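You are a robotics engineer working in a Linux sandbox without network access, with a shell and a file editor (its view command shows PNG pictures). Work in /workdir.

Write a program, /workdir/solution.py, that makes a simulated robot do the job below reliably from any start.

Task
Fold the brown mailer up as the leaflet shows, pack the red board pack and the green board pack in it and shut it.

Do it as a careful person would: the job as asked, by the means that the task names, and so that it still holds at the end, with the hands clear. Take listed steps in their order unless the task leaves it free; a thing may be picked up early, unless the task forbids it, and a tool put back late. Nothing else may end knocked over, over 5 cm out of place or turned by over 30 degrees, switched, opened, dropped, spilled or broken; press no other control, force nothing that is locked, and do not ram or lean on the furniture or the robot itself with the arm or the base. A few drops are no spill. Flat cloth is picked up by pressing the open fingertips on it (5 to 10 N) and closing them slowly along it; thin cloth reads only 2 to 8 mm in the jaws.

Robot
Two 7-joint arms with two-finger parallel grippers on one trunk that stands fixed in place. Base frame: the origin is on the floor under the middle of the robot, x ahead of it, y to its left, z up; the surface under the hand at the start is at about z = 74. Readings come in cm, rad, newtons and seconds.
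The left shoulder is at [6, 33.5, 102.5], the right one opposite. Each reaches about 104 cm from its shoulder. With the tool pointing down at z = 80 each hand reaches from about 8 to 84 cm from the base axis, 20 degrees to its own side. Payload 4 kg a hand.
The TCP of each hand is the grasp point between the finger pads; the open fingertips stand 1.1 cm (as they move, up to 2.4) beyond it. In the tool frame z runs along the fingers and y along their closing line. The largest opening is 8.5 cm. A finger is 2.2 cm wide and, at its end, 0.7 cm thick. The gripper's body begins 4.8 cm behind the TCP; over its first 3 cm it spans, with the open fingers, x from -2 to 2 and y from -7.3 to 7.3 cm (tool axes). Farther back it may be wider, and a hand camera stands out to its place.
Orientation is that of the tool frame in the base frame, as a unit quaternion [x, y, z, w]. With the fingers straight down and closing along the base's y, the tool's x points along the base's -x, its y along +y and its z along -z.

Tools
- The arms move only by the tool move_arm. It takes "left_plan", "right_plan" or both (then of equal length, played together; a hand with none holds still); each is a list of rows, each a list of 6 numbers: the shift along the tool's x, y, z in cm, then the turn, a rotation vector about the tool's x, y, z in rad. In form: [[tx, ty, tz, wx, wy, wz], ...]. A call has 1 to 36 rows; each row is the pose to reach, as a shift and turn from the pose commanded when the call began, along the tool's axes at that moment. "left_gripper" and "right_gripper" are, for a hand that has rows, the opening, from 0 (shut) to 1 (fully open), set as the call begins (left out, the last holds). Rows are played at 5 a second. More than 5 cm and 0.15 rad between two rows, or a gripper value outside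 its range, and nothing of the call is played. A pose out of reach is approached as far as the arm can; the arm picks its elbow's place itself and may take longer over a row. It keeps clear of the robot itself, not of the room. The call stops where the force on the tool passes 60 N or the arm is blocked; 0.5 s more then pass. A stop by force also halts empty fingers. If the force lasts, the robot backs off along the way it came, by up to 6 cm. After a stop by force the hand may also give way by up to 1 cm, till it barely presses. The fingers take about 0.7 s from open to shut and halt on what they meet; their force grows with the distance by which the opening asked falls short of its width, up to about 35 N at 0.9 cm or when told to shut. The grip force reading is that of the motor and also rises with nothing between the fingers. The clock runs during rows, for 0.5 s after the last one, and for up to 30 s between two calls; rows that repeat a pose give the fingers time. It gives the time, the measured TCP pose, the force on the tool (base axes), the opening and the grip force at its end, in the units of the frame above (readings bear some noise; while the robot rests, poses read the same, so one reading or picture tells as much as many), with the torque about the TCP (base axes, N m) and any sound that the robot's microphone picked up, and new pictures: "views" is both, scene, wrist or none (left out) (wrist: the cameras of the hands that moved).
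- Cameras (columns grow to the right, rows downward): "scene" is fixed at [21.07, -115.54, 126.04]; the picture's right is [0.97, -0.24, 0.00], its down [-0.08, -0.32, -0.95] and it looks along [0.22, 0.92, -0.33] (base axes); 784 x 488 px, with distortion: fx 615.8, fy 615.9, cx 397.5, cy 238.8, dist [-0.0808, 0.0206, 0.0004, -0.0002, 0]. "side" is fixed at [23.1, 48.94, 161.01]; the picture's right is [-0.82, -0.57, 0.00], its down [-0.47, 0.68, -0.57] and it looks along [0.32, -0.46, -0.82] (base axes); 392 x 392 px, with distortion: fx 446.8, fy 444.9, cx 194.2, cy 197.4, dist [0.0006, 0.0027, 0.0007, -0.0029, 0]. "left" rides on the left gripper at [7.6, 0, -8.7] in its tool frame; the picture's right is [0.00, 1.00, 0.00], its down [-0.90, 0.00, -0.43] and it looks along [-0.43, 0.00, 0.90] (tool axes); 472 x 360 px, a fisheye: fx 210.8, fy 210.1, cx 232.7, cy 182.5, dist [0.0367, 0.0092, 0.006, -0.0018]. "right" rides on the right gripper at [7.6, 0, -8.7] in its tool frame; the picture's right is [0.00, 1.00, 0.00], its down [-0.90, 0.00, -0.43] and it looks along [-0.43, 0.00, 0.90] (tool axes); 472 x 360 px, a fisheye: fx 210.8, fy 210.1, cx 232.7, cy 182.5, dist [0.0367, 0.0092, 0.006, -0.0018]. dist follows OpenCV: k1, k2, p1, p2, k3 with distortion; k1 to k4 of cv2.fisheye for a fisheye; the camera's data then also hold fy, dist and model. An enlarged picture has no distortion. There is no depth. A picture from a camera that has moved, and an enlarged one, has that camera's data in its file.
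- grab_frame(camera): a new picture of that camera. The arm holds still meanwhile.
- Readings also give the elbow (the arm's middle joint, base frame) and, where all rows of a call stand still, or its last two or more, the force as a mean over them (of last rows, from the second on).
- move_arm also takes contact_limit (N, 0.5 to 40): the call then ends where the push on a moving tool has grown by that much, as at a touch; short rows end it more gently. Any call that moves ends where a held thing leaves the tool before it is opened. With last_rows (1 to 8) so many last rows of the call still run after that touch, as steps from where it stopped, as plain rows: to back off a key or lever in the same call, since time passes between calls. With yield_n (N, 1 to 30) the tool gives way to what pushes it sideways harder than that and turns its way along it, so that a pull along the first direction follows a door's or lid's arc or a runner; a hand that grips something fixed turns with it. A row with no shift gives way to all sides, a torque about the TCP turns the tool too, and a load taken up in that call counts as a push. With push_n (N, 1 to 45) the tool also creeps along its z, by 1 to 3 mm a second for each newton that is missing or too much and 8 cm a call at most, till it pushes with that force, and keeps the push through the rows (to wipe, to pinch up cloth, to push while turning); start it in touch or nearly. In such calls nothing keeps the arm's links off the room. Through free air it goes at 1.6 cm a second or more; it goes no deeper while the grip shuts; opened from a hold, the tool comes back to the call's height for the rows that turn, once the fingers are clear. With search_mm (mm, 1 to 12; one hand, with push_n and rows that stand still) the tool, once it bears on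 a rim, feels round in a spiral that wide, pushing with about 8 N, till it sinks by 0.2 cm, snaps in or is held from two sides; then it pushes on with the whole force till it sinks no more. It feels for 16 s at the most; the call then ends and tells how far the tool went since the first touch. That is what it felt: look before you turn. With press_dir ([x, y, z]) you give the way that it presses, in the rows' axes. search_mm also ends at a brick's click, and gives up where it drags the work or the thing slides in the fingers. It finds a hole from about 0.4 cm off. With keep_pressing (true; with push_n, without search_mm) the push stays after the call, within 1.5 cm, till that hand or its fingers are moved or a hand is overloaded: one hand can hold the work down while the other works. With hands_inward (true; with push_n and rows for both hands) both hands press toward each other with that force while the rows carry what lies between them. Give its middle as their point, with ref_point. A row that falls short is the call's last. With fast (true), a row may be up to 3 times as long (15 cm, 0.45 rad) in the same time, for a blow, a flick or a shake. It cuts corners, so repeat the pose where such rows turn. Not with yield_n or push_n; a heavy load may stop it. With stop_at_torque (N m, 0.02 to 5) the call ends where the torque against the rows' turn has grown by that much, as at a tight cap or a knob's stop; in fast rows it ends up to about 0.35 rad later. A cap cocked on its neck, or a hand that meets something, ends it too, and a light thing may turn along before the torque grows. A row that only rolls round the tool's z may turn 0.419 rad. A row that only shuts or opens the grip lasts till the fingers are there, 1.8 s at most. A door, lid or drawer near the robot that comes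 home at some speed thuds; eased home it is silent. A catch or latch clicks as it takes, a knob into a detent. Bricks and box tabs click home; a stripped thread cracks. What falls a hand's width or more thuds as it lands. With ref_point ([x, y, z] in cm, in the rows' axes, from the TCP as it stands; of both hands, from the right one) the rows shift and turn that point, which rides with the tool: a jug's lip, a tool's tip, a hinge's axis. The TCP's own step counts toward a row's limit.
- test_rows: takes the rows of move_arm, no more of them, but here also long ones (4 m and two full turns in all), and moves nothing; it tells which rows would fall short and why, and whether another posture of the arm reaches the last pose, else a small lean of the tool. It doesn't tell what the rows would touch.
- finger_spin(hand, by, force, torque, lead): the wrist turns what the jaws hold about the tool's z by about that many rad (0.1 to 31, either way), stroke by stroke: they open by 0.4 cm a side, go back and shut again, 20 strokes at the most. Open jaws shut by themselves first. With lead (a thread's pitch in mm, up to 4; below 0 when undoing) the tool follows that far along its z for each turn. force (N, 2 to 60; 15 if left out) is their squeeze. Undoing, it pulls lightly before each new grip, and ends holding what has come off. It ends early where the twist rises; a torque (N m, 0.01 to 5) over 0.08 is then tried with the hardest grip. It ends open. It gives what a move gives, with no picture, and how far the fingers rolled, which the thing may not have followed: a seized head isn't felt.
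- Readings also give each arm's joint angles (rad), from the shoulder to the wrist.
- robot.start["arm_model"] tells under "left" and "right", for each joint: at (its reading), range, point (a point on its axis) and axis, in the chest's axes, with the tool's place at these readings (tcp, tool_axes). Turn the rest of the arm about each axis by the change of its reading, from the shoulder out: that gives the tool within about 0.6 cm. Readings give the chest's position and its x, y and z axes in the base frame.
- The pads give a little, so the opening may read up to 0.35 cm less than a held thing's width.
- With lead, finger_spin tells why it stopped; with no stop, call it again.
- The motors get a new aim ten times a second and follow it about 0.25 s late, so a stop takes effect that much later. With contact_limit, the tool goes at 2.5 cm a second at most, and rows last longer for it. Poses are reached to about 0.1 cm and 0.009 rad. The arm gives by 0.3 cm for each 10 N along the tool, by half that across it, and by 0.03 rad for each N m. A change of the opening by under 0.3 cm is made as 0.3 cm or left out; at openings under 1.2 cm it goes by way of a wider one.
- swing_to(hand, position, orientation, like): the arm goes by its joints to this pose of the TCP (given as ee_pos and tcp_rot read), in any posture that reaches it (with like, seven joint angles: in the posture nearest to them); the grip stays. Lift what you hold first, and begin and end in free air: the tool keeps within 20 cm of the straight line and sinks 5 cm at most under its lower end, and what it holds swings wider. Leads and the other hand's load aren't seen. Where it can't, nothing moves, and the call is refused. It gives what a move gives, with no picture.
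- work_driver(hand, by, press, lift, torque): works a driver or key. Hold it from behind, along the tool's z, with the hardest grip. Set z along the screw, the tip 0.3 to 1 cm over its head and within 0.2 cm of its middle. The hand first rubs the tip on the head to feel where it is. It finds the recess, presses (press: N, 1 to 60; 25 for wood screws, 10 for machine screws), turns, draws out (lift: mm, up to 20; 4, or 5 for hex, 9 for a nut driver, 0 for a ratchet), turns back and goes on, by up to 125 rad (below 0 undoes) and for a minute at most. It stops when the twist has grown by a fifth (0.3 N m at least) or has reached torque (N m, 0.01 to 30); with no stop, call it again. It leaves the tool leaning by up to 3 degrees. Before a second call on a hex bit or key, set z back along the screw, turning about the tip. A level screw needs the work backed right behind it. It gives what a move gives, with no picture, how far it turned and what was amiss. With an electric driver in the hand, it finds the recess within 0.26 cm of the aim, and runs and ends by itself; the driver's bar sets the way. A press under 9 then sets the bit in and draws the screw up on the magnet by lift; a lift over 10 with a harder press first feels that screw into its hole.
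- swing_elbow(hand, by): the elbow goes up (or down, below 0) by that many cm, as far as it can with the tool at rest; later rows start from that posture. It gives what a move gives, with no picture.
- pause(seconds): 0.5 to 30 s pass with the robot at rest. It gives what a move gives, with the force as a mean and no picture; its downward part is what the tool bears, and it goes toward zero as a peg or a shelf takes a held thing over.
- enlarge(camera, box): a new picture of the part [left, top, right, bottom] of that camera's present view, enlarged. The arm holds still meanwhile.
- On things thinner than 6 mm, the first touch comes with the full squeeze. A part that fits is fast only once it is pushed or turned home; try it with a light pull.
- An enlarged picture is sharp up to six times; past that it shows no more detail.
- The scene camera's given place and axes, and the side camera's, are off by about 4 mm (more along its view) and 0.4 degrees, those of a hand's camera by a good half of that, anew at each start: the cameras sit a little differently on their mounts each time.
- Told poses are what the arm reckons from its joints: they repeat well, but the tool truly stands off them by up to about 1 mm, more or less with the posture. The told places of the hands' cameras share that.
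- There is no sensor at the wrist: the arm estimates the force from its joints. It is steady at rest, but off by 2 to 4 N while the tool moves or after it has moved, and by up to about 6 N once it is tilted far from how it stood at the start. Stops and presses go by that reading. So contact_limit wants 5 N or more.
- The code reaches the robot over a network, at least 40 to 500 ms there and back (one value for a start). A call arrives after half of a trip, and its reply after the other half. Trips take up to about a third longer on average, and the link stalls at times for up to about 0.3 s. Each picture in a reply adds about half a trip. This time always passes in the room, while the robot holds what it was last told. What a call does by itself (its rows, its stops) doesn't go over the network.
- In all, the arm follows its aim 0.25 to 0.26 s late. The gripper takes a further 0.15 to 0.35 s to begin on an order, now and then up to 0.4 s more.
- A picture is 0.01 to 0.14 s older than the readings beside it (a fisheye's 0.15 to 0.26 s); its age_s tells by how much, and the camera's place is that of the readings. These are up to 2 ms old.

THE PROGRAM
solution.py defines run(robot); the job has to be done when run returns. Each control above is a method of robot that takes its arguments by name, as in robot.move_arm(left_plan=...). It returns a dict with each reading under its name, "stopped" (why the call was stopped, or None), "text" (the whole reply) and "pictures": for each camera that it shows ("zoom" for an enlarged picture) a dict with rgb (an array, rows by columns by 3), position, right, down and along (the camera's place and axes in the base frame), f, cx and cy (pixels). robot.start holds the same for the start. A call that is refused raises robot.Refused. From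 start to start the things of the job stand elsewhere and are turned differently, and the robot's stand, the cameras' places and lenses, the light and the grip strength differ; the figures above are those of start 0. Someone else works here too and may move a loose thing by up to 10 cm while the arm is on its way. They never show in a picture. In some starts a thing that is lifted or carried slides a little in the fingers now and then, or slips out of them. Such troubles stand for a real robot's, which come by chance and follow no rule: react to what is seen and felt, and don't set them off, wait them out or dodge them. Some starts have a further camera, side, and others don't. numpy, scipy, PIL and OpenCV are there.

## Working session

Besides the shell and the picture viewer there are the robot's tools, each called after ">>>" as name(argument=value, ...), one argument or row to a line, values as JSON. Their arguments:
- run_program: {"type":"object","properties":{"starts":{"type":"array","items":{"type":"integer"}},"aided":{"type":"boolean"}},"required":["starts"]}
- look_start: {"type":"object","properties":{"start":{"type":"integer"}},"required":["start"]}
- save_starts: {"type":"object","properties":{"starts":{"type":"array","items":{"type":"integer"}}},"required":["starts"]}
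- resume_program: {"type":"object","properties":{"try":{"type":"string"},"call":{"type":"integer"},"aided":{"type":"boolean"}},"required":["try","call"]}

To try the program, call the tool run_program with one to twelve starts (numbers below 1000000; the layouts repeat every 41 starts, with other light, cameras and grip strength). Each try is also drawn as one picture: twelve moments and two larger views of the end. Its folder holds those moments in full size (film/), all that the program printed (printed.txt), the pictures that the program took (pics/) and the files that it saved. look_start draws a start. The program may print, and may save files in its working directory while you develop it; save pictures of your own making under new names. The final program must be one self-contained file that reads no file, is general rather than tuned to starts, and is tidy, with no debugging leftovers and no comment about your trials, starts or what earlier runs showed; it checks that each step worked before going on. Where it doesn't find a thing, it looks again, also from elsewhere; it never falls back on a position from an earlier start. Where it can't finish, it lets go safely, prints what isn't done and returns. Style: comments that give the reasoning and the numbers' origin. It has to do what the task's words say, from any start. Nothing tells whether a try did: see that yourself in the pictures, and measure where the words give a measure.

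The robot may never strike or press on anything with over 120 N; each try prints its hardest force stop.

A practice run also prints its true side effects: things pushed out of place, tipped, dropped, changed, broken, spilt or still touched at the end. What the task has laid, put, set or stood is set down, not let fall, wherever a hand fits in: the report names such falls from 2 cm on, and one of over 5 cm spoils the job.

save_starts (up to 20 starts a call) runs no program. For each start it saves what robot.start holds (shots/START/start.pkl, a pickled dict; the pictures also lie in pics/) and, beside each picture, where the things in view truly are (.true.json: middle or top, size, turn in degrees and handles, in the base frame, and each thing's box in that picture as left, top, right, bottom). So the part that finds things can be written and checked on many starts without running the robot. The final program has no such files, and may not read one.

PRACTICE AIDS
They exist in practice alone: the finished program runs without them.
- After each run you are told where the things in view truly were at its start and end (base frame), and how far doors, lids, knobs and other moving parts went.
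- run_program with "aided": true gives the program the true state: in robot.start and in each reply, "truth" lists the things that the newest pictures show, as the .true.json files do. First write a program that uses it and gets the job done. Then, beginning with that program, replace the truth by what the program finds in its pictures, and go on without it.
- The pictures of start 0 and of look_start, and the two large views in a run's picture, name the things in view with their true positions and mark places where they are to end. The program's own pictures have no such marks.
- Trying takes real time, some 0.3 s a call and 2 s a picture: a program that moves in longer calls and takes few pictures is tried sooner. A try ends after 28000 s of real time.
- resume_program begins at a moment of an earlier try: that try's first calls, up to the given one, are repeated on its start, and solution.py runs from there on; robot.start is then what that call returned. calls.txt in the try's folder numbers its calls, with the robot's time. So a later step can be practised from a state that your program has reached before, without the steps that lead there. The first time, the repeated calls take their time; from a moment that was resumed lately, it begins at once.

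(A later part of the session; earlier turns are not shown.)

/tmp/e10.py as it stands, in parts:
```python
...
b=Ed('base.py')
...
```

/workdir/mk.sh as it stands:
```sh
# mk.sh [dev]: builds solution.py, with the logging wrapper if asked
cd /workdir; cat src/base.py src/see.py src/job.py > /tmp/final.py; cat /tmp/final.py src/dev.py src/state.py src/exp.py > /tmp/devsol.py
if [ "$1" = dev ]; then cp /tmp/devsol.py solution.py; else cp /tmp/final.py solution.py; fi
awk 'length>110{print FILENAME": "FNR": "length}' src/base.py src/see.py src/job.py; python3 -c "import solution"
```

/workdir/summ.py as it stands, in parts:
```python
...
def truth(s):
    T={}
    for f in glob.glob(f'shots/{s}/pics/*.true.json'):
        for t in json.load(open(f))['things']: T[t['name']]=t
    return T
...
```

```bash
cd /workdir && sed -n '128,134p;147,170p' runs/064_start29/calls.txt | tr '\n' ';'; echo; sed -n '216,278p' runs/064_start29/calls.txt | awk '{printf "%s:%s ",$1,$2}'; echo; ./lg 65_29 x ears1 | cut -c1-170; ls runs/064_start29/pics | tr '\n' ' ' | sed 's/[0-9]*_[a-z]*.json//g'
cat > solution.py <<'E'
def run(robot):
    print(robot.start['text'])
    r=robot.enlarge(camera='scene',box=[250,190,490,340])
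    r=robot.grab_frame(camera='left'); r=robot.grab_frame(camera='right')
    print([(t['name'][13:],t.get('now',t.get('yaw'))) for t in r.get('truth',[])], [t['centre'] for t in r.get('truth',[]) if t['name']=='brown mailer'])
E
```

```text
128 284.0 s move_arm;129 285.4 s move_arm;130 286.5 s move_arm;131 286.7 s grab_frame;132 287.8 s move_arm;133 294.5 s move_arm;134 297.7 s move_arm;147 322.2 s move_arm;148 326.9 s move_arm;149 328.1 s move_arm;150 329.3 s move_arm;151 329.5 s grab_frame;152 330.6 s move_arm;153 336.9 s move_arm;154 340.2 s move_arm;155 342.7 s move_arm;156 343.8 s move_arm;157 346.9 s move_arm;158 350.0 s move_arm;159 350.2 s grab_frame;160 350.6 s grab_frame;161 355.4 s move_arm;162 359.7 s move_arm;163 361.0 s move_arm;164 362.1 s move_arm;165 362.3 s grab_frame;166 363.4 s move_arm;167 370.1 s move_arm;168 374.0 s move_arm;169 376.5 s move_arm;170 377.4 s move_arm;
216:485.7 217:487.1 218:488.4 219:488.7 220:492.6 221:493.5 222:494.6 223:496.1 224:497.0 225:498.7 226:500.3 227:501.4 228:504.8 229:506.1 230:507.6 231:508.9 232:510.6 233:512.8 234:514.9 235:520.6 236:522.3 237:525.6 238:527.1 239:528.9 240:532.3 241:533.6 242:536.6 243:539.3 244:541.1 245:542.8 246:544.4 247:545.5 248:547.2 249:548.2 250:550.3 251:551.4 252:554.5 253:557.6 254:557.8 255:558.2 256:563.1 257:567.8 258:569.1 259:570.4 260:570.6 261:574.7 262:576.0 263:578.9 264:581.6 265:583.0 266:584.7 267:585.8 268:587.4 269:589.1 270:590.0 271:591.8 272:592.9 273:596.0 274:598.9 275:599.1 276:599.5 277:603.0 278:606.2 
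148 EARS1 L:[44.9,13.9,78.9]o0.0 R:[54.6,-5.0,78.3]o0.0 
149 L:[44.9,13.9,79.0] R:[54.6,-5.1,76.8]f[0,0,6] 
150 R:f[-4,-2,19] 
152 L:[45.1,12.7,77.4] 
153 L:[51.7,5.9,77.5] R:[54.7,-5.1,76.8] B79 rbe154 
154 L:[49.8,8.0,82.8]f[2,-2,0] [54.1,-0.8] y89 rbe88 
155 L:[51.1,7.9,81.0]f[-3,-1,3] R:[54.7,-5.0,76.8] B92 
156 L:[51.1,7.9,82.8]f[-1,0,-4] B86 
157 L:[64.0,13.6,78.8]f[0,-3,2] 
158 L:[63.6,12.5,77.2]f[2,0,-2] 
159 L:[57.6,5.8,77.6]f[-2,2,-2] F82 rfe156 
160 L:[59.5,8.0,82.8] [54.2,-0.8] y89 rfe88 
161 L:[58.1,7.8,80.9]f[2,-2,3] F92 
162 L:[58.1,7.8,82.7]f[1,0,-2] F87 
 000_left.png  000_right.png  000_scene.png  000_side.png  008_left.png  009_right.png  012_left.png  013_right.png  017_left.png  018_right.png  024_left.png  026_left.png  039_left.png  040_right.png  042_left.png  043_right.png  053_left.png  083_left.png  084_right.png  094_right.png  111_left.png  112_right.png  118_left.png  132_left.png  133_right.png  140_right.png  155_left.png  156_right.png  161_left.png  177_left.png  178_right.png  184_left.png  193_left.png  194_right.png  199_right.png  215_left.png  216_right.png  222_right.png  252_left.png  253_right.png  259_left.png  296_left.png  297_right.png  303_left.png  318_left.png  319_right.png  323_right.png  344_left.png  345_right.png  348_left.png  378_left.png  379_right.png  382_left.png  384_left.png  396_left.png  397_right.png  400_right.png  402_right.png  414_left.png  415_right.png  420_right.png  432_left.png  433_right.png 
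```

```bash
cd /workdir && cat > /tmp/t.py <<'E'
import re,sys
def steps(d):
    L=[l.split() for l in open(d+'/calls.txt')]; t=[0]+[float(l[1]) for l in L]
    s=''.join({'move_arm':'.','grab_frame':'G','pause':'P','swing_to':'S','test_rows':'T'}.get(l[3],'?') for l in L)
    return [(m.start()+1,' '.join((f'{t[i+1]-t[i]:.1f}' if s[i]=='.' else s[i]) for i in range(*m.span()))) for m in re.finditer(r'.*?GG\.',s)]
a=steps('runs/064_start29'); b=steps('runs/065_start29')
for i,j in ((3,3),(5,5),(6,6),(7,7),(8,8),(9,9),(11,10),(12,11),(13,12),(15,13),(16,14),(17,15),(18,16),(19,17)):
    print(*a[i]); print(*b[j]); print()
E
python3 /tmp/t.py; python3 - <<'E'
from PIL import Image
d='/workdir/runs/064_start29/pics/'
n=['177_left','178_right','193_left','194_right','215_left','216_right']
im=Image.new('RGB',(472*2*3//2,360*3))
im=Image.new('RGB',(1400,1200))
for i,f in enumerate(n):
    im.paste(Image.open(d+f+'.png').crop((96,100,376,260)).resize((700,400),Image.LANCZOS),(i%2*700,i//2*400))
im.save('/workdir/pics/e29.png')
E
```

```text
16 3.2 4.1 G 1.9 G 2.3 2.1 1.1 1.7 1.5 1.5 1.1 3.5 2.8 G G 3.3
16 3.1 3.8 G 1.9 G 2.2 2.1 1.1 1.8 1.5 1.5 1.1 3.3 2.7 G G 3.2

36 2.2 T T 4.5 1.5 1.1 G 4.7 0.9 1.1 1.5 0.9 1.7 1.6 1.1 3.1 1.3 1.5 1.3 1.1 2.1 3.8 5.1 1.9 1.0 2.9 1.1 S 3.6 G G 3.4
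36 2.1 T T 4.7 1.3 1.1 G 4.7 0.9 1.1 1.5 0.9 1.7 1.6 1.1 3.1 1.3 1.7 1.3 1.3 1.9 4.5 5.2 1.7 0.9 3.7 1.1 S 3.5 G G 3.4

68 2.1 T T 4.4 1.3 1.1 G 3.9 3.1 1.3 1.5 1.3 1.3 1.9 4.5 5.1 1.9 0.9 2.9 4.1 G G 3.2
68 2.3 T T 4.4 1.3 1.1 G 3.8 3.2 1.3 1.5 2.1 1.1 1.9 4.5 5.1 1.7 1.1 2.8 3.2 G G 3.8

91 4.5 1.3 1.1 G 1.1 1.1 1.5 1.7 1.5 1.1 4.2 P 3.1 3.8 3.7 G G 4.1
91 4.5 1.3 1.2 G 1.0 1.1 1.5 1.7 1.5 1.2 4.1 P 2.3 3.3 3.1 G G 3.8

109 4.9 1.9 1.3 1.1 G 1.7 1.9 2.3 2.7 2.0 P 2.5 1.7 4.5 1.1 4.5 G G 3.9
109 4.9 1.7 1.4 1.1 G 1.6 2.0 2.3 2.8 2.2 P 2.5 1.8 3.7 1.1 3.5 G G 3.8

128 4.1 1.4 1.1 G 1.1 6.7 3.2 2.5 1.2 1.7 1.5 1.6 1.7 1.6 1.6 2.5 2.9 G G 5.2
128 4.1 1.3 1.1 G 1.1 6.7 3.2 2.5 1.0 2.5 0.9 6.3 3.3 2.5 0.9 3.2 2.9 G G 4.0

162 4.3 1.3 1.1 G 1.1 6.7 3.9 2.5 0.9 2.7 0.9 6.3 3.3 2.5 0.9 3.1 3.8 G G 3.5
148 4.5 1.3 1.1 G 1.1 6.7 3.9 2.5 0.9 2.6 1.7 6.3 3.1 2.5 1.1 3.3 2.9 G G 3.8

182 4.5 1.3 1.3 G 4.0 4.1 1.3 1.6 1.3 1.8 1.9 2.1 P 1.8 3.3 1.5 2.5 4.3 2.0 3.0 2.7 1.8 1.8 1.6 1.7 1.7 0.9 2.6 1.1 3.1 3.1 G G 4.4
168 4.5 1.3 1.3 G 4.0 3.5 1.3 1.5 1.3 2.5 2.1 2.1 P 1.7 3.4 1.5 1.7 3.3 1.3 2.9 2.7 1.3 1.7 1.7 1.1 1.1 1.7 0.9 2.4 1.8 4.0 3.1 G G 3.9

216 4.1 1.4 1.3 G 3.9 0.9 1.1 1.5 0.9 1.7 1.6 1.1 3.4 1.3 1.5 1.3 1.7 2.2 2.1 P 1.7 3.3 1.5 1.8 3.4 1.3 3.0 2.7 1.8 1.7 1.6 1.1 1.7 1.0 2.1 1.1 3.1 3.1 G G 4.9
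203 4.1 1.3 1.4 G 4.0 0.9 1.2 1.5 0.9 1.7 1.5 1.1 3.3 1.3 1.6 1.3 1.7 1.9 2.1 P 1.7 3.4 1.5 2.6 3.3 1.3 3.7 2.7 1.3 2.5 1.1 1.1 1.7 0.9 1.7 1.9 3.0 3.9 G G 4.2

278 3.2 G 2.4 1.9 3.5 1.5 1.9 3.9 2.1 2.7 1.7 1.1 2.9 2.7 4.5 1.3 1.5 1.8 1.5 2.5 2.9 G G 4.2
244 3.1 G 1.5 1.9 3.7 1.6 1.9 3.7 2.1 2.5 1.5 1.1 2.9 2.8 4.4 1.3 1.7 1.9 1.5 2.6 2.9 G G 3.9

302 3.4 G 1.9 1.9 3.7 1.5 1.9 3.8 2.1 2.5 1.5 1.2 3.0 2.7 4.3 1.3 1.5 4.1 3.1 1.5 2.6 5.1 2.1 1.9 1.5 1.8 1.5 4.7 2.9 G G 4.5
268 3.6 G 1.7 2.1 3.5 1.5 1.9 3.7 2.1 2.5 1.6 1.1 3.0 2.7 2.5 3.7 1.3 1.5 4.3 3.1 1.4 2.1 5.1 2.1 1.7 1.5 1.9 1.5 4.7 2.9 G G 4.1

334 4.1 G 1.9 G 2.3 2.1 1.1 4.3 3.1 1.7 1.1 2.3 2.9 3.8 G G 3.1
301 4.1 G 1.9 G 2.2 2.1 1.2 4.0 3.2 1.7 1.1 1.5 2.9 2.5 G G 3.3

351 4.5 G 1.9 G 2.2 2.1 1.1 4.7 3.1 2.1 1.1 1.6 2.6 3.5 G G 3.2
318 4.5 G 1.9 G 2.3 2.1 1.1 4.7 3.3 1.7 1.1 1.7 1.9 2.7 G G 3.2

368 3.9 1.3 1.1 G 3.9 0.9 5.1 1.7 1.8 3.1 1.5 1.5 3.0 2.9 G G 3.7
335 3.9 1.3 1.2 G 3.9 0.9 5.1 1.8 1.8 3.1 1.5 1.5 2.9 3.2 G G 4.2
```

View /workdir/pics/e29.png

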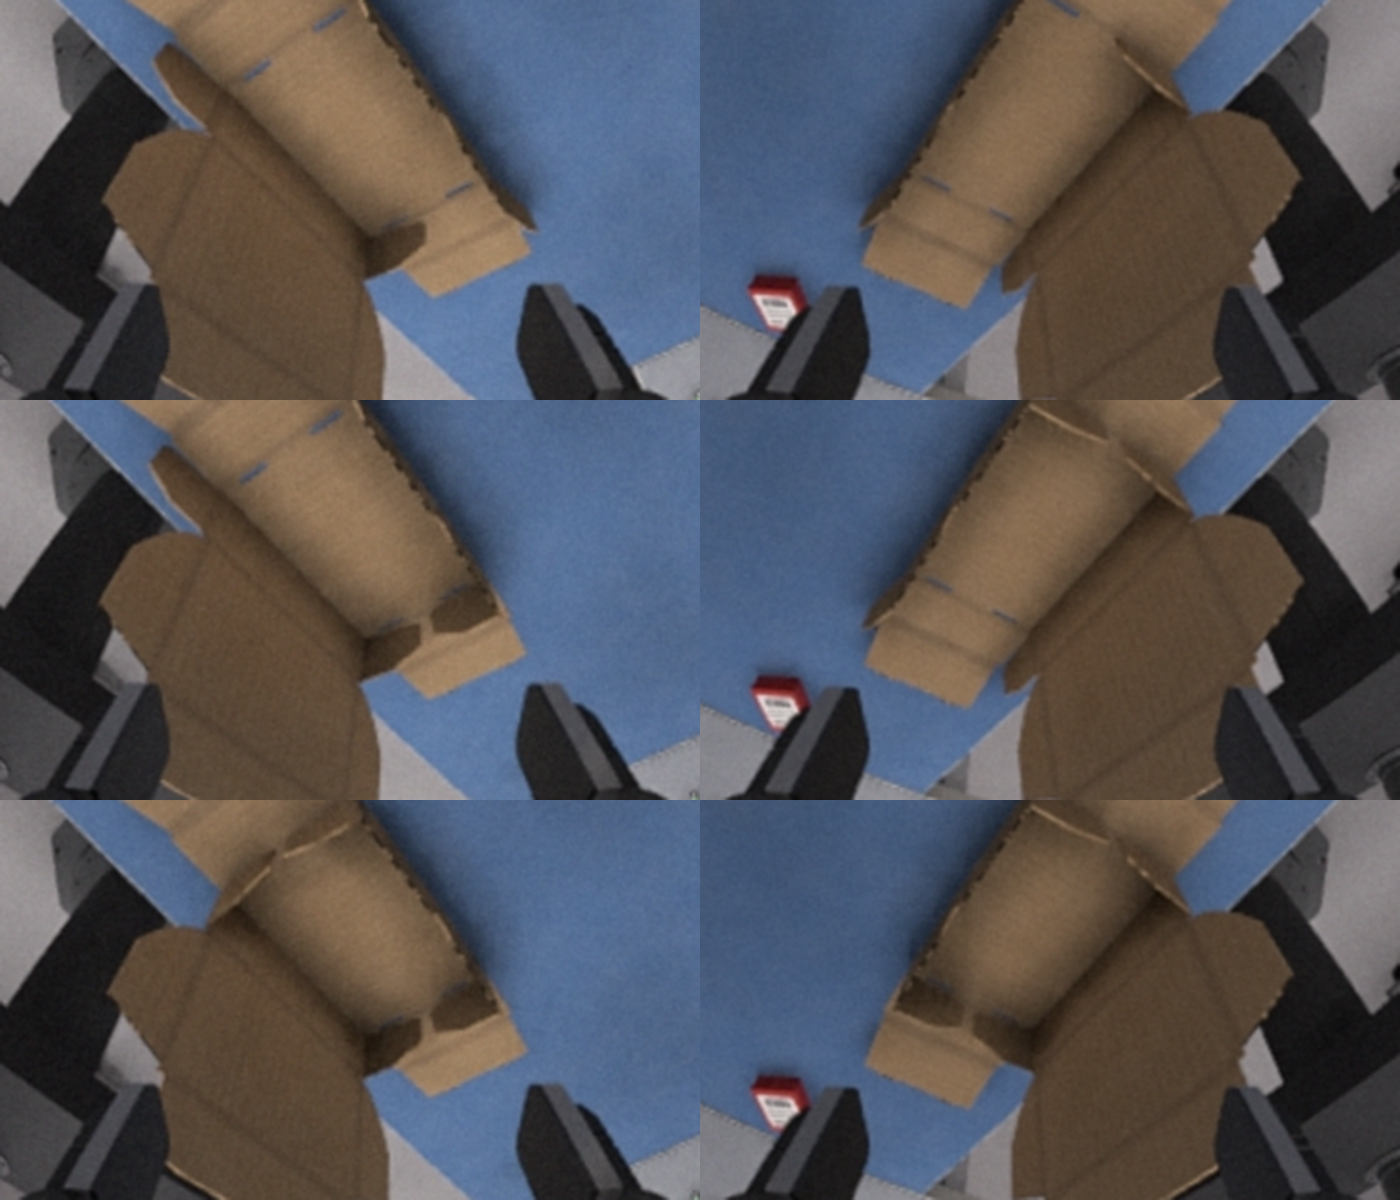

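>>> resume_program(
  try="064_start29",
  call=136,
  aided=true,
)

```text
start 29: the program ran to its end; ended at 302 s after 3 calls; force stops 1, the hardest at 60 N; side effects: pk box is still touched; picture: runs/066_start29/film.png
truly, at the start (base frame, cm): brown mailer middle [57.8, -6.5, 74.1], turned -125.0 degrees; red board pack middle [63.8, 18.1, 75.0], turned 33.0 degrees; brown mailer inside top [58.1, -6.7, 74.2], turned -125.0 degrees; green board pack middle [55.0, -39.5, 75.0], turned 168.0 degrees; brown mailer left front ear middle [57.7, 7.0, 74.1], turned to -0.0 degrees (shut 90.0, open 0.0); brown mailer front wall middle [51.3, -2.0, 74.1], turned to 0.0 degrees (shut 90.0, open 0.0); brown mailer left wall top middle [65.7, 4.9, 74.1], turned to 0.0 degrees (shut 90.0, open 0.0); brown mailer left outer wall middle [64.2, 2.8, 74.1], turned to -0.0 degrees (shut 90.0, open 0.0); brown mailer left inner wall middle [67.1, 7.0, 74.1], turned to 0.0 degrees (shut 90.0, open 0.0); brown mailer right inner wall middle [48.5, -19.9, 74.1], turned to 0.0 degrees (shut 90.0, open 0.0); brown mailer right wall top middle [50.0, -17.8, 74.1], turned to 0.0 degrees (shut 90.0, open 0.0); brown mailer left back ear middle [70.5, -1.8, 74.1], turned to 0.0 degrees (shut 90.0, open 0.0); brown mailer right outer wall middle [51.5, -15.7, 74.1], turned to -0.0 degrees (shut 90.0, open 0.0); brown mailer right back ear middle [58.0, -19.9, 74.1], turned to 0.0 degrees (shut 90.0, open 0.0); brown mailer right front ear middle [45.1, -11.1, 74.1], turned to -0.0 degrees (shut 90.0, open 0.0); brown mailer back wall middle [64.4, -11.0, 74.1], turned to -0.0 degrees (shut 90.0, open 0.0)
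truly, at the end (base frame, cm): brown mailer middle [54.2, -1.3, 74.1], turned 91.0 degrees; red board pack middle [63.6, 29.4, 75.0], turned 33.0 degrees; brown mailer inside top [53.8, -1.3, 74.2], turned 91.0 degrees; green board pack middle [55.0, -39.5, 75.0], turned 168.0 degrees; brown mailer left lid wing middle [47.4, -11.1, 84.5], turned to 0.3 degrees (shut 90.0, open 0.0); brown mailer left back ear middle [50.8, -10.0, 76.6], turned to 87.4 degrees (shut 90.0, open 0.0); brown mailer front wall middle [59.9, -1.2, 76.4], turned to 87.3 degrees (shut 90.0, open 0.0); brown mailer back wall middle [48.3, -1.4, 76.4], turned to 82.5 degrees (shut 90.0, open 0.0); brown mailer right outer wall middle [54.0, 9.9, 74.1], turned to 0.9 degrees (shut 90.0, open 0.0); brown mailer right front ear middle [60.2, 9.8, 76.3], turned to -11.8 degrees (shut 90.0, open 0.0); brown mailer lid middle [47.3, -1.4, 84.2], turned to 0.3 degrees (shut 90.0, open 0.0); brown mailer left outer wall middle [54.4, -12.5, 74.1], turned to 0.2 degrees (shut 90.0, open 0.0); brown mailer right back ear middle [47.9, 9.6, 76.2], turned to -5.4 degrees (shut 90.0, open 0.0); brown mailer right wall top middle [54.0, 12.5, 74.2], turned to 1.1 degrees (shut 90.0, open 0.0); brown mailer left wall top middle [54.4, -15.0, 74.1], turned to 1.0 degrees (shut 90.0, open 0.0); brown mailer left inner wall middle [54.5, -17.6, 74.2], turned to 0.1 degrees (shut 90.0, open 0.0)
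truly, parts that move: brown mailer left front ear turns from 90 (shut) to 0 (open) degrees: -0 at the start, -27.7 to 0.5 on the way, -11.9 at the end; brown mailer front wall turns from 90 (shut) to 0 (open) degrees: 0 at the start, 0 to 149.5 on the way, 87.3 at the end; brown mailer left wall top turns from 90 (shut) to 0 (open) degrees: 0 at the start, 0 to 1.5 on the way, 1 at the end; brown mailer left outer wall turns from 90 (shut) to 0 (open) degrees: -0 at the start, -0.2 to 0.9 on the way, 0.2 at the end; brown mailer left inner wall turns from 90 (shut) to 0 (open) degrees: 0 at the start, 0 to 0.1 on the way, 0.1 at the end; brown mailer right inner wall turns from 90 (shut) to 0 (open) degrees: 0 at the start, 0 to 51.9 on the way, 27.9 at the end; brown mailer right wall top turns from 90 (shut) to 0 (open) degrees: 0 at the start, 0 to 11.3 on the way, 1.1 at the end; brown mailer left back ear turns from 90 (shut) to 0 (open) degrees: 0 at the start, -18.1 to 153.8 on the way, 87.4 at the end
time_s: 301.4
left_ee_pos: [54.67, 2.73, 76.84]
left_tcp_rot: [0.699, 0.686, -0.177, 0.093]
left_wrist_force: [0.8, 1.2, 2.2]
left_torque: [-0.15, 0.38, 0.01]
left_opening: 0.0
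left_gripper_force: 27.0
left_joint angles: [0.124, 0.974, -0.4, 1.431, -0.11, 0.761, -1.827]
left_elbow: [40.49, 29.31, 126.31]
right_ee_pos: [50.43, -10.01, 82.41]
right_tcp_rot: [0.973, -0.015, -0.225, -0.04]
right_wrist_force: [1.0, -0.1, 0.2]
right_torque: [0.07, 0.07, 0.06]
right_opening: 0.0
right_gripper_force: 29.0
right_joint angles: [0.3, 0.967, -0.077, 1.154, -0.173, 1.422, -0.326]
right_elbow: [39.21, -23.32, 126.4]
right joints allow a turn about the tool's z of: [3.142, -4.014]
chest position: [0.01, 0.01, 102.46]
chest axes: [[1.0, 0.0, 0.0], [0.0, 1.0, 0.0], [0.0, 0.0, 1.0]]
stops so far: 1, the hardest at 60 N
stopped in row 1 (left hand): the force on the tool passed its limit at 60 N (the readings are from after the stop); the commanded pose is now the measured one
[('', 91.0), ('k', 33.0), ('inside', 91.0), ('ack', 168.0), ('left lid wing', 0.3), ('left back ear', 87.4), ('front wall', 87.3), ('back wall', 82.5), ('right outer wall', 0.9), ('right front ear', -11.8), ('lid', 0.3), ('left outer wall', 0.2), ('right back ear', -5.4), ('right wall top', 1.1), ('left wall top', 1.0), ('left inner wall', 0.1)] [[54.2, -1.3, 74.1]]
```

>>> resume_program(
  try="064_start29",
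  call=135,
  aided=true,
)

```text
start 29: the program ran to its end; ended at 301 s after 3 calls; force stops 0; side effects: pk box is still touched; pk box left back ear is still touched; picture: runs/067_start29/film.png
truly, at the start (base frame, cm): brown mailer middle [57.8, -6.5, 74.1], turned -125.0 degrees; red board pack middle [63.8, 18.1, 75.0], turned 33.0 degrees; brown mailer inside top [58.1, -6.7, 74.2], turned -125.0 degrees; green board pack middle [55.0, -39.5, 75.0], turned 168.0 degrees; brown mailer left front ear middle [57.7, 7.0, 74.1], turned to -0.0 degrees (shut 90.0, open 0.0); brown mailer front wall middle [51.3, -2.0, 74.1], turned to 0.0 degrees (shut 90.0, open 0.0); brown mailer left wall top middle [65.7, 4.9, 74.1], turned to 0.0 degrees (shut 90.0, open 0.0); brown mailer left outer wall middle [64.2, 2.8, 74.1], turned to -0.0 degrees (shut 90.0, open 0.0); brown mailer left inner wall middle [67.1, 7.0, 74.1], turned to 0.0 degrees (shut 90.0, open 0.0); brown mailer right inner wall middle [48.5, -19.9, 74.1], turned to 0.0 degrees (shut 90.0, open 0.0); brown mailer right wall top middle [50.0, -17.8, 74.1], turned to 0.0 degrees (shut 90.0, open 0.0); brown mailer left back ear middle [70.5, -1.8, 74.1], turned to 0.0 degrees (shut 90.0, open 0.0); brown mailer right outer wall middle [51.5, -15.7, 74.1], turned to -0.0 degrees (shut 90.0, open 0.0); brown mailer right back ear middle [58.0, -19.9, 74.1], turned to 0.0 degrees (shut 90.0, open 0.0); brown mailer right front ear middle [45.1, -11.1, 74.1], turned to -0.0 degrees (shut 90.0, open 0.0); brown mailer back wall middle [64.4, -11.0, 74.1], turned to -0.0 degrees (shut 90.0, open 0.0)
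truly, at the end (base frame, cm): brown mailer middle [53.9, -1.2, 74.1], turned 89.0 degrees; red board pack middle [63.6, 29.4, 75.0], turned 33.0 degrees; brown mailer inside top [53.5, -1.1, 74.2], turned 89.0 degrees; green board pack middle [55.0, -39.5, 75.0], turned 168.0 degrees; brown mailer left lid wing middle [48.4, -10.8, 84.5], turned to 0.3 degrees (shut 90.0, open 0.0); brown mailer left back ear middle [50.6, -9.8, 76.2], turned to 87.5 degrees (shut 90.0, open 0.0); brown mailer front wall middle [59.6, -1.3, 76.4], turned to 87.3 degrees (shut 90.0, open 0.0); brown mailer back wall middle [48.3, -1.0, 76.5], turned to 91.8 degrees (shut 90.0, open 0.0); brown mailer right outer wall middle [54.1, 10.0, 74.1], turned to 0.0 degrees (shut 90.0, open 0.0); brown mailer left outer wall middle [53.6, -12.3, 74.1], turned to 0.0 degrees (shut 90.0, open 0.0); brown mailer left wall top middle [53.6, -14.9, 74.1], turned to 1.3 degrees (shut 90.0, open 0.0); brown mailer right front ear middle [60.3, 9.7, 76.3], turned to -11.8 degrees (shut 90.0, open 0.0); brown mailer right back ear middle [48.3, 10.0, 76.3], turned to -5.4 degrees (shut 90.0, open 0.0); brown mailer lid middle [48.6, -1.0, 84.3], turned to 0.4 degrees (shut 90.0, open 0.0); brown mailer right wall top middle [54.1, 12.6, 74.1], turned to 1.2 degrees (shut 90.0, open 0.0); brown mailer left inner wall middle [53.5, -17.5, 74.2], turned to 0.1 degrees (shut 90.0, open 0.0)
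truly, parts that move: brown mailer left front ear turns from 90 (shut) to 0 (open) degrees: -0 at the start, -27.7 to 0.5 on the way, -11.9 at the end; brown mailer front wall turns from 90 (shut) to 0 (open) degrees: 0 at the start, 0 to 149.5 on the way, 87.3 at the end; brown mailer left wall top turns from 90 (shut) to 0 (open) degrees: 0 at the start, 0 to 1.5 on the way, 1.3 at the end; brown mailer left outer wall turns from 90 (shut) to 0 (open) degrees: -0 at the start, -0.2 to 0.9 on the way, 0 at the end; brown mailer left inner wall turns from 90 (shut) to 0 (open) degrees: 0 at the start, 0 to 0.1 on the way, 0.1 at the end; brown mailer right inner wall turns from 90 (shut) to 0 (open) degrees: 0 at the start, 0 to 51.9 on the way, 27.9 at the end; brown mailer right wall top turns from 90 (shut) to 0 (open) degrees: 0 at the start, 0 to 11.3 on the way, 1.2 at the end; brown mailer left back ear turns from 90 (shut) to 0 (open) degrees: 0 at the start, -18.1 to 153.8 on the way, 87.5 at the end
time_s: 300.2
left_ee_pos: [54.52, 2.76, 76.77]
left_tcp_rot: [0.699, 0.686, -0.179, 0.092]
left_wrist_force: [-1.6, 1.7, 18.2]
left_mean force: [-1.61, 1.61, 18.15]
left_torque: [0.03, 0.54, 0.01]
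left_opening: 0.0
left_gripper_force: 26.1
left_joint angles: [0.122, 0.977, -0.401, 1.428, -0.108, 0.766, -1.827]
left_elbow: [40.6, 29.42, 126.21]
right_ee_pos: [50.37, -9.97, 80.97]
right_tcp_rot: [0.973, -0.015, -0.225, -0.04]
right_wrist_force: [-2.6, 0.4, 1.1]
right_mean force: [-2.46, 0.08, 1.44]
right_torque: [-0.08, 0.0, 0.0]
right_opening: 0.0
right_gripper_force: 25.9
right_joint angles: [0.3, 0.988, -0.077, 1.159, -0.173, 1.398, -0.321]
right_elbow: [39.7, -23.11, 125.69]
right joints allow a turn about the tool's z of: [3.142, -4.014]
chest position: [-0.03, 0.01, 102.46]
chest axes: [[1.0, 0.0, 0.0004], [0.0, 1.0, 0.0], [-0.0004, 0.0, 1.0]]
[('', 89.0), ('k', 33.0), ('inside', 89.0), ('ack', 168.0), ('left lid wing', 0.3), ('left back ear', 87.5), ('front wall', 87.3), ('back wall', 91.8), ('right outer wall', 0.0), ('left outer wall', 0.0), ('left wall top', 1.3), ('right front ear', -11.8), ('right back ear', -5.4), ('lid', 0.4), ('right wall top', 1.2), ('left inner wall', 0.1)] [[53.9, -1.2, 74.1]]
```

```bash
cd /workdir && ./mk.sh; ./lg 65_29 x ears-1 | cut -c1-170; cat > /tmp/f.py <<'E'
import glob,json,numpy as np,collections
out=[]
for d in sorted(glob.glob('runs/0[4-6]*_start*')):
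    try: L=[json.loads(l) for l in open(d+'/truth.jsonl')]
    except Exception: continue
    for l in L:
        for h in('left','right'):
            f=l['r'].get(h+'_wrist_force')
            if f: out.append((round(np.linalg.norm(f),1),d[5:],l['n'],l['tag'],h,f))
by=collections.defaultdict(list)
for o in out: by[o[3]].append(o)
for t,v in by.items(): print(sorted(v)[-1])
E
python3 /tmp/f.py; grep -l "passed its limit" runs/0[3-6]*/log.txt; grep -h "passed its limit" runs/0[3-6]*/log.txt | cut -c1-130
```

```text
128 EARS-1 L:[54.7,3.2,78.2]o0.0 R:[44.4,-15.6,78.9]f[1,-1,0]o0.0 
129 L:[54.6,3.2,76.8]f[-1,2,6] 
130 L:f[-4,4,18] R:[44.3,-15.6,78.9] 
132 R:[44.5,-14.3,77.3] 
133 L:[54.7,3.2,76.8] R:[51.3,-7.7,77.4] B79 lbe153 
134 R:[49.4,-9.6,82.9]f[0,2,-1] lbe87 
135 L:[54.7,3.1,76.8] R:[50.6,-9.7,81.0]f[-3,-1,4] [54.1,-0.8] y89 B92 
136 R:[50.6,-9.7,82.7]f[2,0,-1] B86 
137 R:[63.3,-15.9,78.9] 
138 R:[63.0,-14.6,77.2] 
139 R:[57.2,-7.8,77.6]f[-1,-1,0] [54.1,-0.9] y89 F83 lfe154 
140 R:[59.0,-9.7,82.7] lfe87 
141 R:[57.7,-9.8,80.9] F91 lfe91 
142 R:[57.6,-9.7,82.6]f[0,2,0] F87 lfe87 
(np.float64(4.7), '058_start0', 7, '', 'right', [2.4, 0.6, 4.0])
(np.float64(4.8), '059_start59', 41, 'park', 'right', [-1.5, 4.0, 2.2])
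(np.float64(6.2), '051_start10', 78, 'look', 'right', [-0.1, -3.1, -5.4])
(np.float64(20.1), '040_start12', 71, 'turn_b', 'left', [-4.4, 6.5, 18.5])
(np.float64(22.6), '040_start18', 75, 'front_', 'right', [-6.8, -2.7, 21.4])
(np.float64(21.9), '040_start18', 89, 'back_w', 'left', [-5.0, 4.0, 20.9])
(np.float64(21.1), '045_start2', 138, 'ears', 'left', [-3.8, 4.1, 20.3])
(np.float64(29.2), '040_start12', 225, 'side_w', 'left', [-2.0, 5.2, 28.7])
(np.float64(10.6), '040_start12', 246, 'lid_fl', 'left', [-0.9, 8.9, 5.6])
(np.float64(4.4), '040_start12', 294, 'pack', 'left', [1.5, -1.0, -4.0])
(np.float64(11.4), '040_start12', 325, 'close', 'right', [-0.6, -2.8, 11.0])
(np.float64(21.4), '046_start7', 19, 'parking', 'left', [0.3, 10.0, 18.9])
(np.float64(24.2), '044_start2', 48, 'turning', 'left', [-1.5, 4.5, 23.7])
(np.float64(23.0), '047_start11', 120, 'frontwa', 'left', [-4.4, 5.8, 21.8])
(np.float64(25.1), '047_start18', 104, 'backwal', 'right', [-4.2, -0.8, 24.7])
(np.float64(32.0), '051_start10', 241, 'sidewal', 'right', [-6.5, -9.0, 30.0])
(np.float64(13.6), '044_start14', 262, 'wing', 'right', [0.3, -11.3, 7.5])
(np.float64(48.5), '046_start8', 323, 'packing', 'right', [-7.9, -11.2, 46.5])
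(np.float64(16.5), '051_start13', 365, 'shuttin', 'right', [-5.4, -5.2, 14.7])
(np.float64(22.1), '059_start52', 181, 'ears-1', 'left', [-4.2, 4.0, 21.3])
(np.float64(22.1), '060_start52', 114, 'ears1', 'right', [-6.8, -3.2, 20.8])
(np.float64(14.0), '047_start11', 294, 'wing1', 'left', [0.1, 10.8, 8.9])
(np.float64(14.5), '059_start59', 354, 'wing-1', 'right', [-3.0, -9.5, 10.5])
(np.float64(5.3), '046_start8', 356, 'sliding', 'left', [2.5, -0.5, 4.6])
(np.float64(8.3), '063_start0', 60, 'packr', 'left', [-0.7, 0.6, 8.2])
(np.float64(7.0), '059_start59', 397, 'packg', 'right', [-2.4, 4.1, 5.2])
(np.float64(3.1), '063_start0', 30, 'layi', 'right', [-3.0, 0.0, 0.6])
(np.float64(15.1), '059_start91', 491, 'shut', 'right', [-2.7, 0.2, 14.9])
(np.float64(20.8), '059_start94', 102, 'turn', 'right', [-6.2, -2.6, 19.7])
(np.float64(21.7), '059_start59', 96, 'front', 'left', [-4.7, 3.6, 20.9])
(np.float64(22.5), '059_start52', 163, 'back', 'right', [-3.1, -2.9, 22.1])
(np.float64(30.2), '059_start91', 235, 'side1', 'right', [-9.6, -4.6, 28.3])
(np.float64(29.5), '059_start59', 278, 'side-1', 'left', [-5.1, 1.4, 29.0])
(np.float64(4.7), '060_start52', 25, 'slid', 'right', [0.0, 1.6, 4.4])
runs/046_start8/log.txt
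324 move packing L[50.0,26.0,96.3] f[1,-2,2] o8.53 R[52.0,-4.4,80.6] f[1,0,2] o4.05 | [50.6,7.8,74.1] y87 t0 F90 B90 L-0 T49 lbe90
```

```bash
cd /workdir && cmp solution.py /tmp/solution_064.py && echo same; for s in 20 21 22 23 24 25 26 27 28; do ./seq runs/064_start$s | awk 'NR==1{printf "%s: ",$1} NR>4{printf "%d%s ",length($3),($3~/T/?"T":($3~/P/?"P":($3~/G\.G/?"k":"")))} END{print ""}'; done; cat > ends <<'E'
#!/usr/bin/env python3
# ends RUN : the last left-hand picture of each try
import sys,glob
from PIL import Image,ImageDraw
ds=sorted(glob.glob('/workdir/runs/%03d_*'%int(sys.argv[1]))); im=Image.new('RGB',(4*380,330*((len(ds)+3)//4)))
for i,d in enumerate(ds):
    p=Image.open(sorted(glob.glob(d+'/pics/*_left.png'))[-1]).crop((145,85,335,250)).resize((380,330),Image.LANCZOS)
    ImageDraw.Draw(p).text((4,4),d.split('/')[-1],fill='yellow'); im.paste(p,(i%4*380,i//4*330))
im.save('/workdir/pics/ends%s.png'%sys.argv[1])
E
chmod +x ends; ./ends 64
```

```text
same
runs/064_start20: 11 16k 3 16k 3 31T 18P 19P 20 20 40P 36P 24 33 17k 17k 17 
runs/064_start21: 17k 3 16k 3 32T 26T 18P 19P 20 20 34P 41P 25 32 17k 17k 17 
runs/064_start22: 17k 30T 19P 19P 20 20 40P 35P 24 32 17k 17k 17 
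runs/064_start23: 17k 18k 3 32T 23T 18P 19P 20 20 42P 35P 24 32 17k 17k 17 
runs/064_start24: 17k 35T 23T 18P 19P 20 20 34P 42P 24 32 17k 17k 17 
runs/064_start25: 17k 33T 29T 23T 18P 19P 20 20 34P 35P 24 32 17k 17k 17 
runs/064_start26: 17k 16k 31T 18P 19P 20 20 34P 40P 24 32 17k 17k 17 
runs/064_start27: 30T 43T 18P 19P 20 20 41P 34P 24 32 17k 17k 17 
runs/064_start28: 17k 3 29T 18P 19P 20 20 35P 41P 24 32 17k 19k 17 
```

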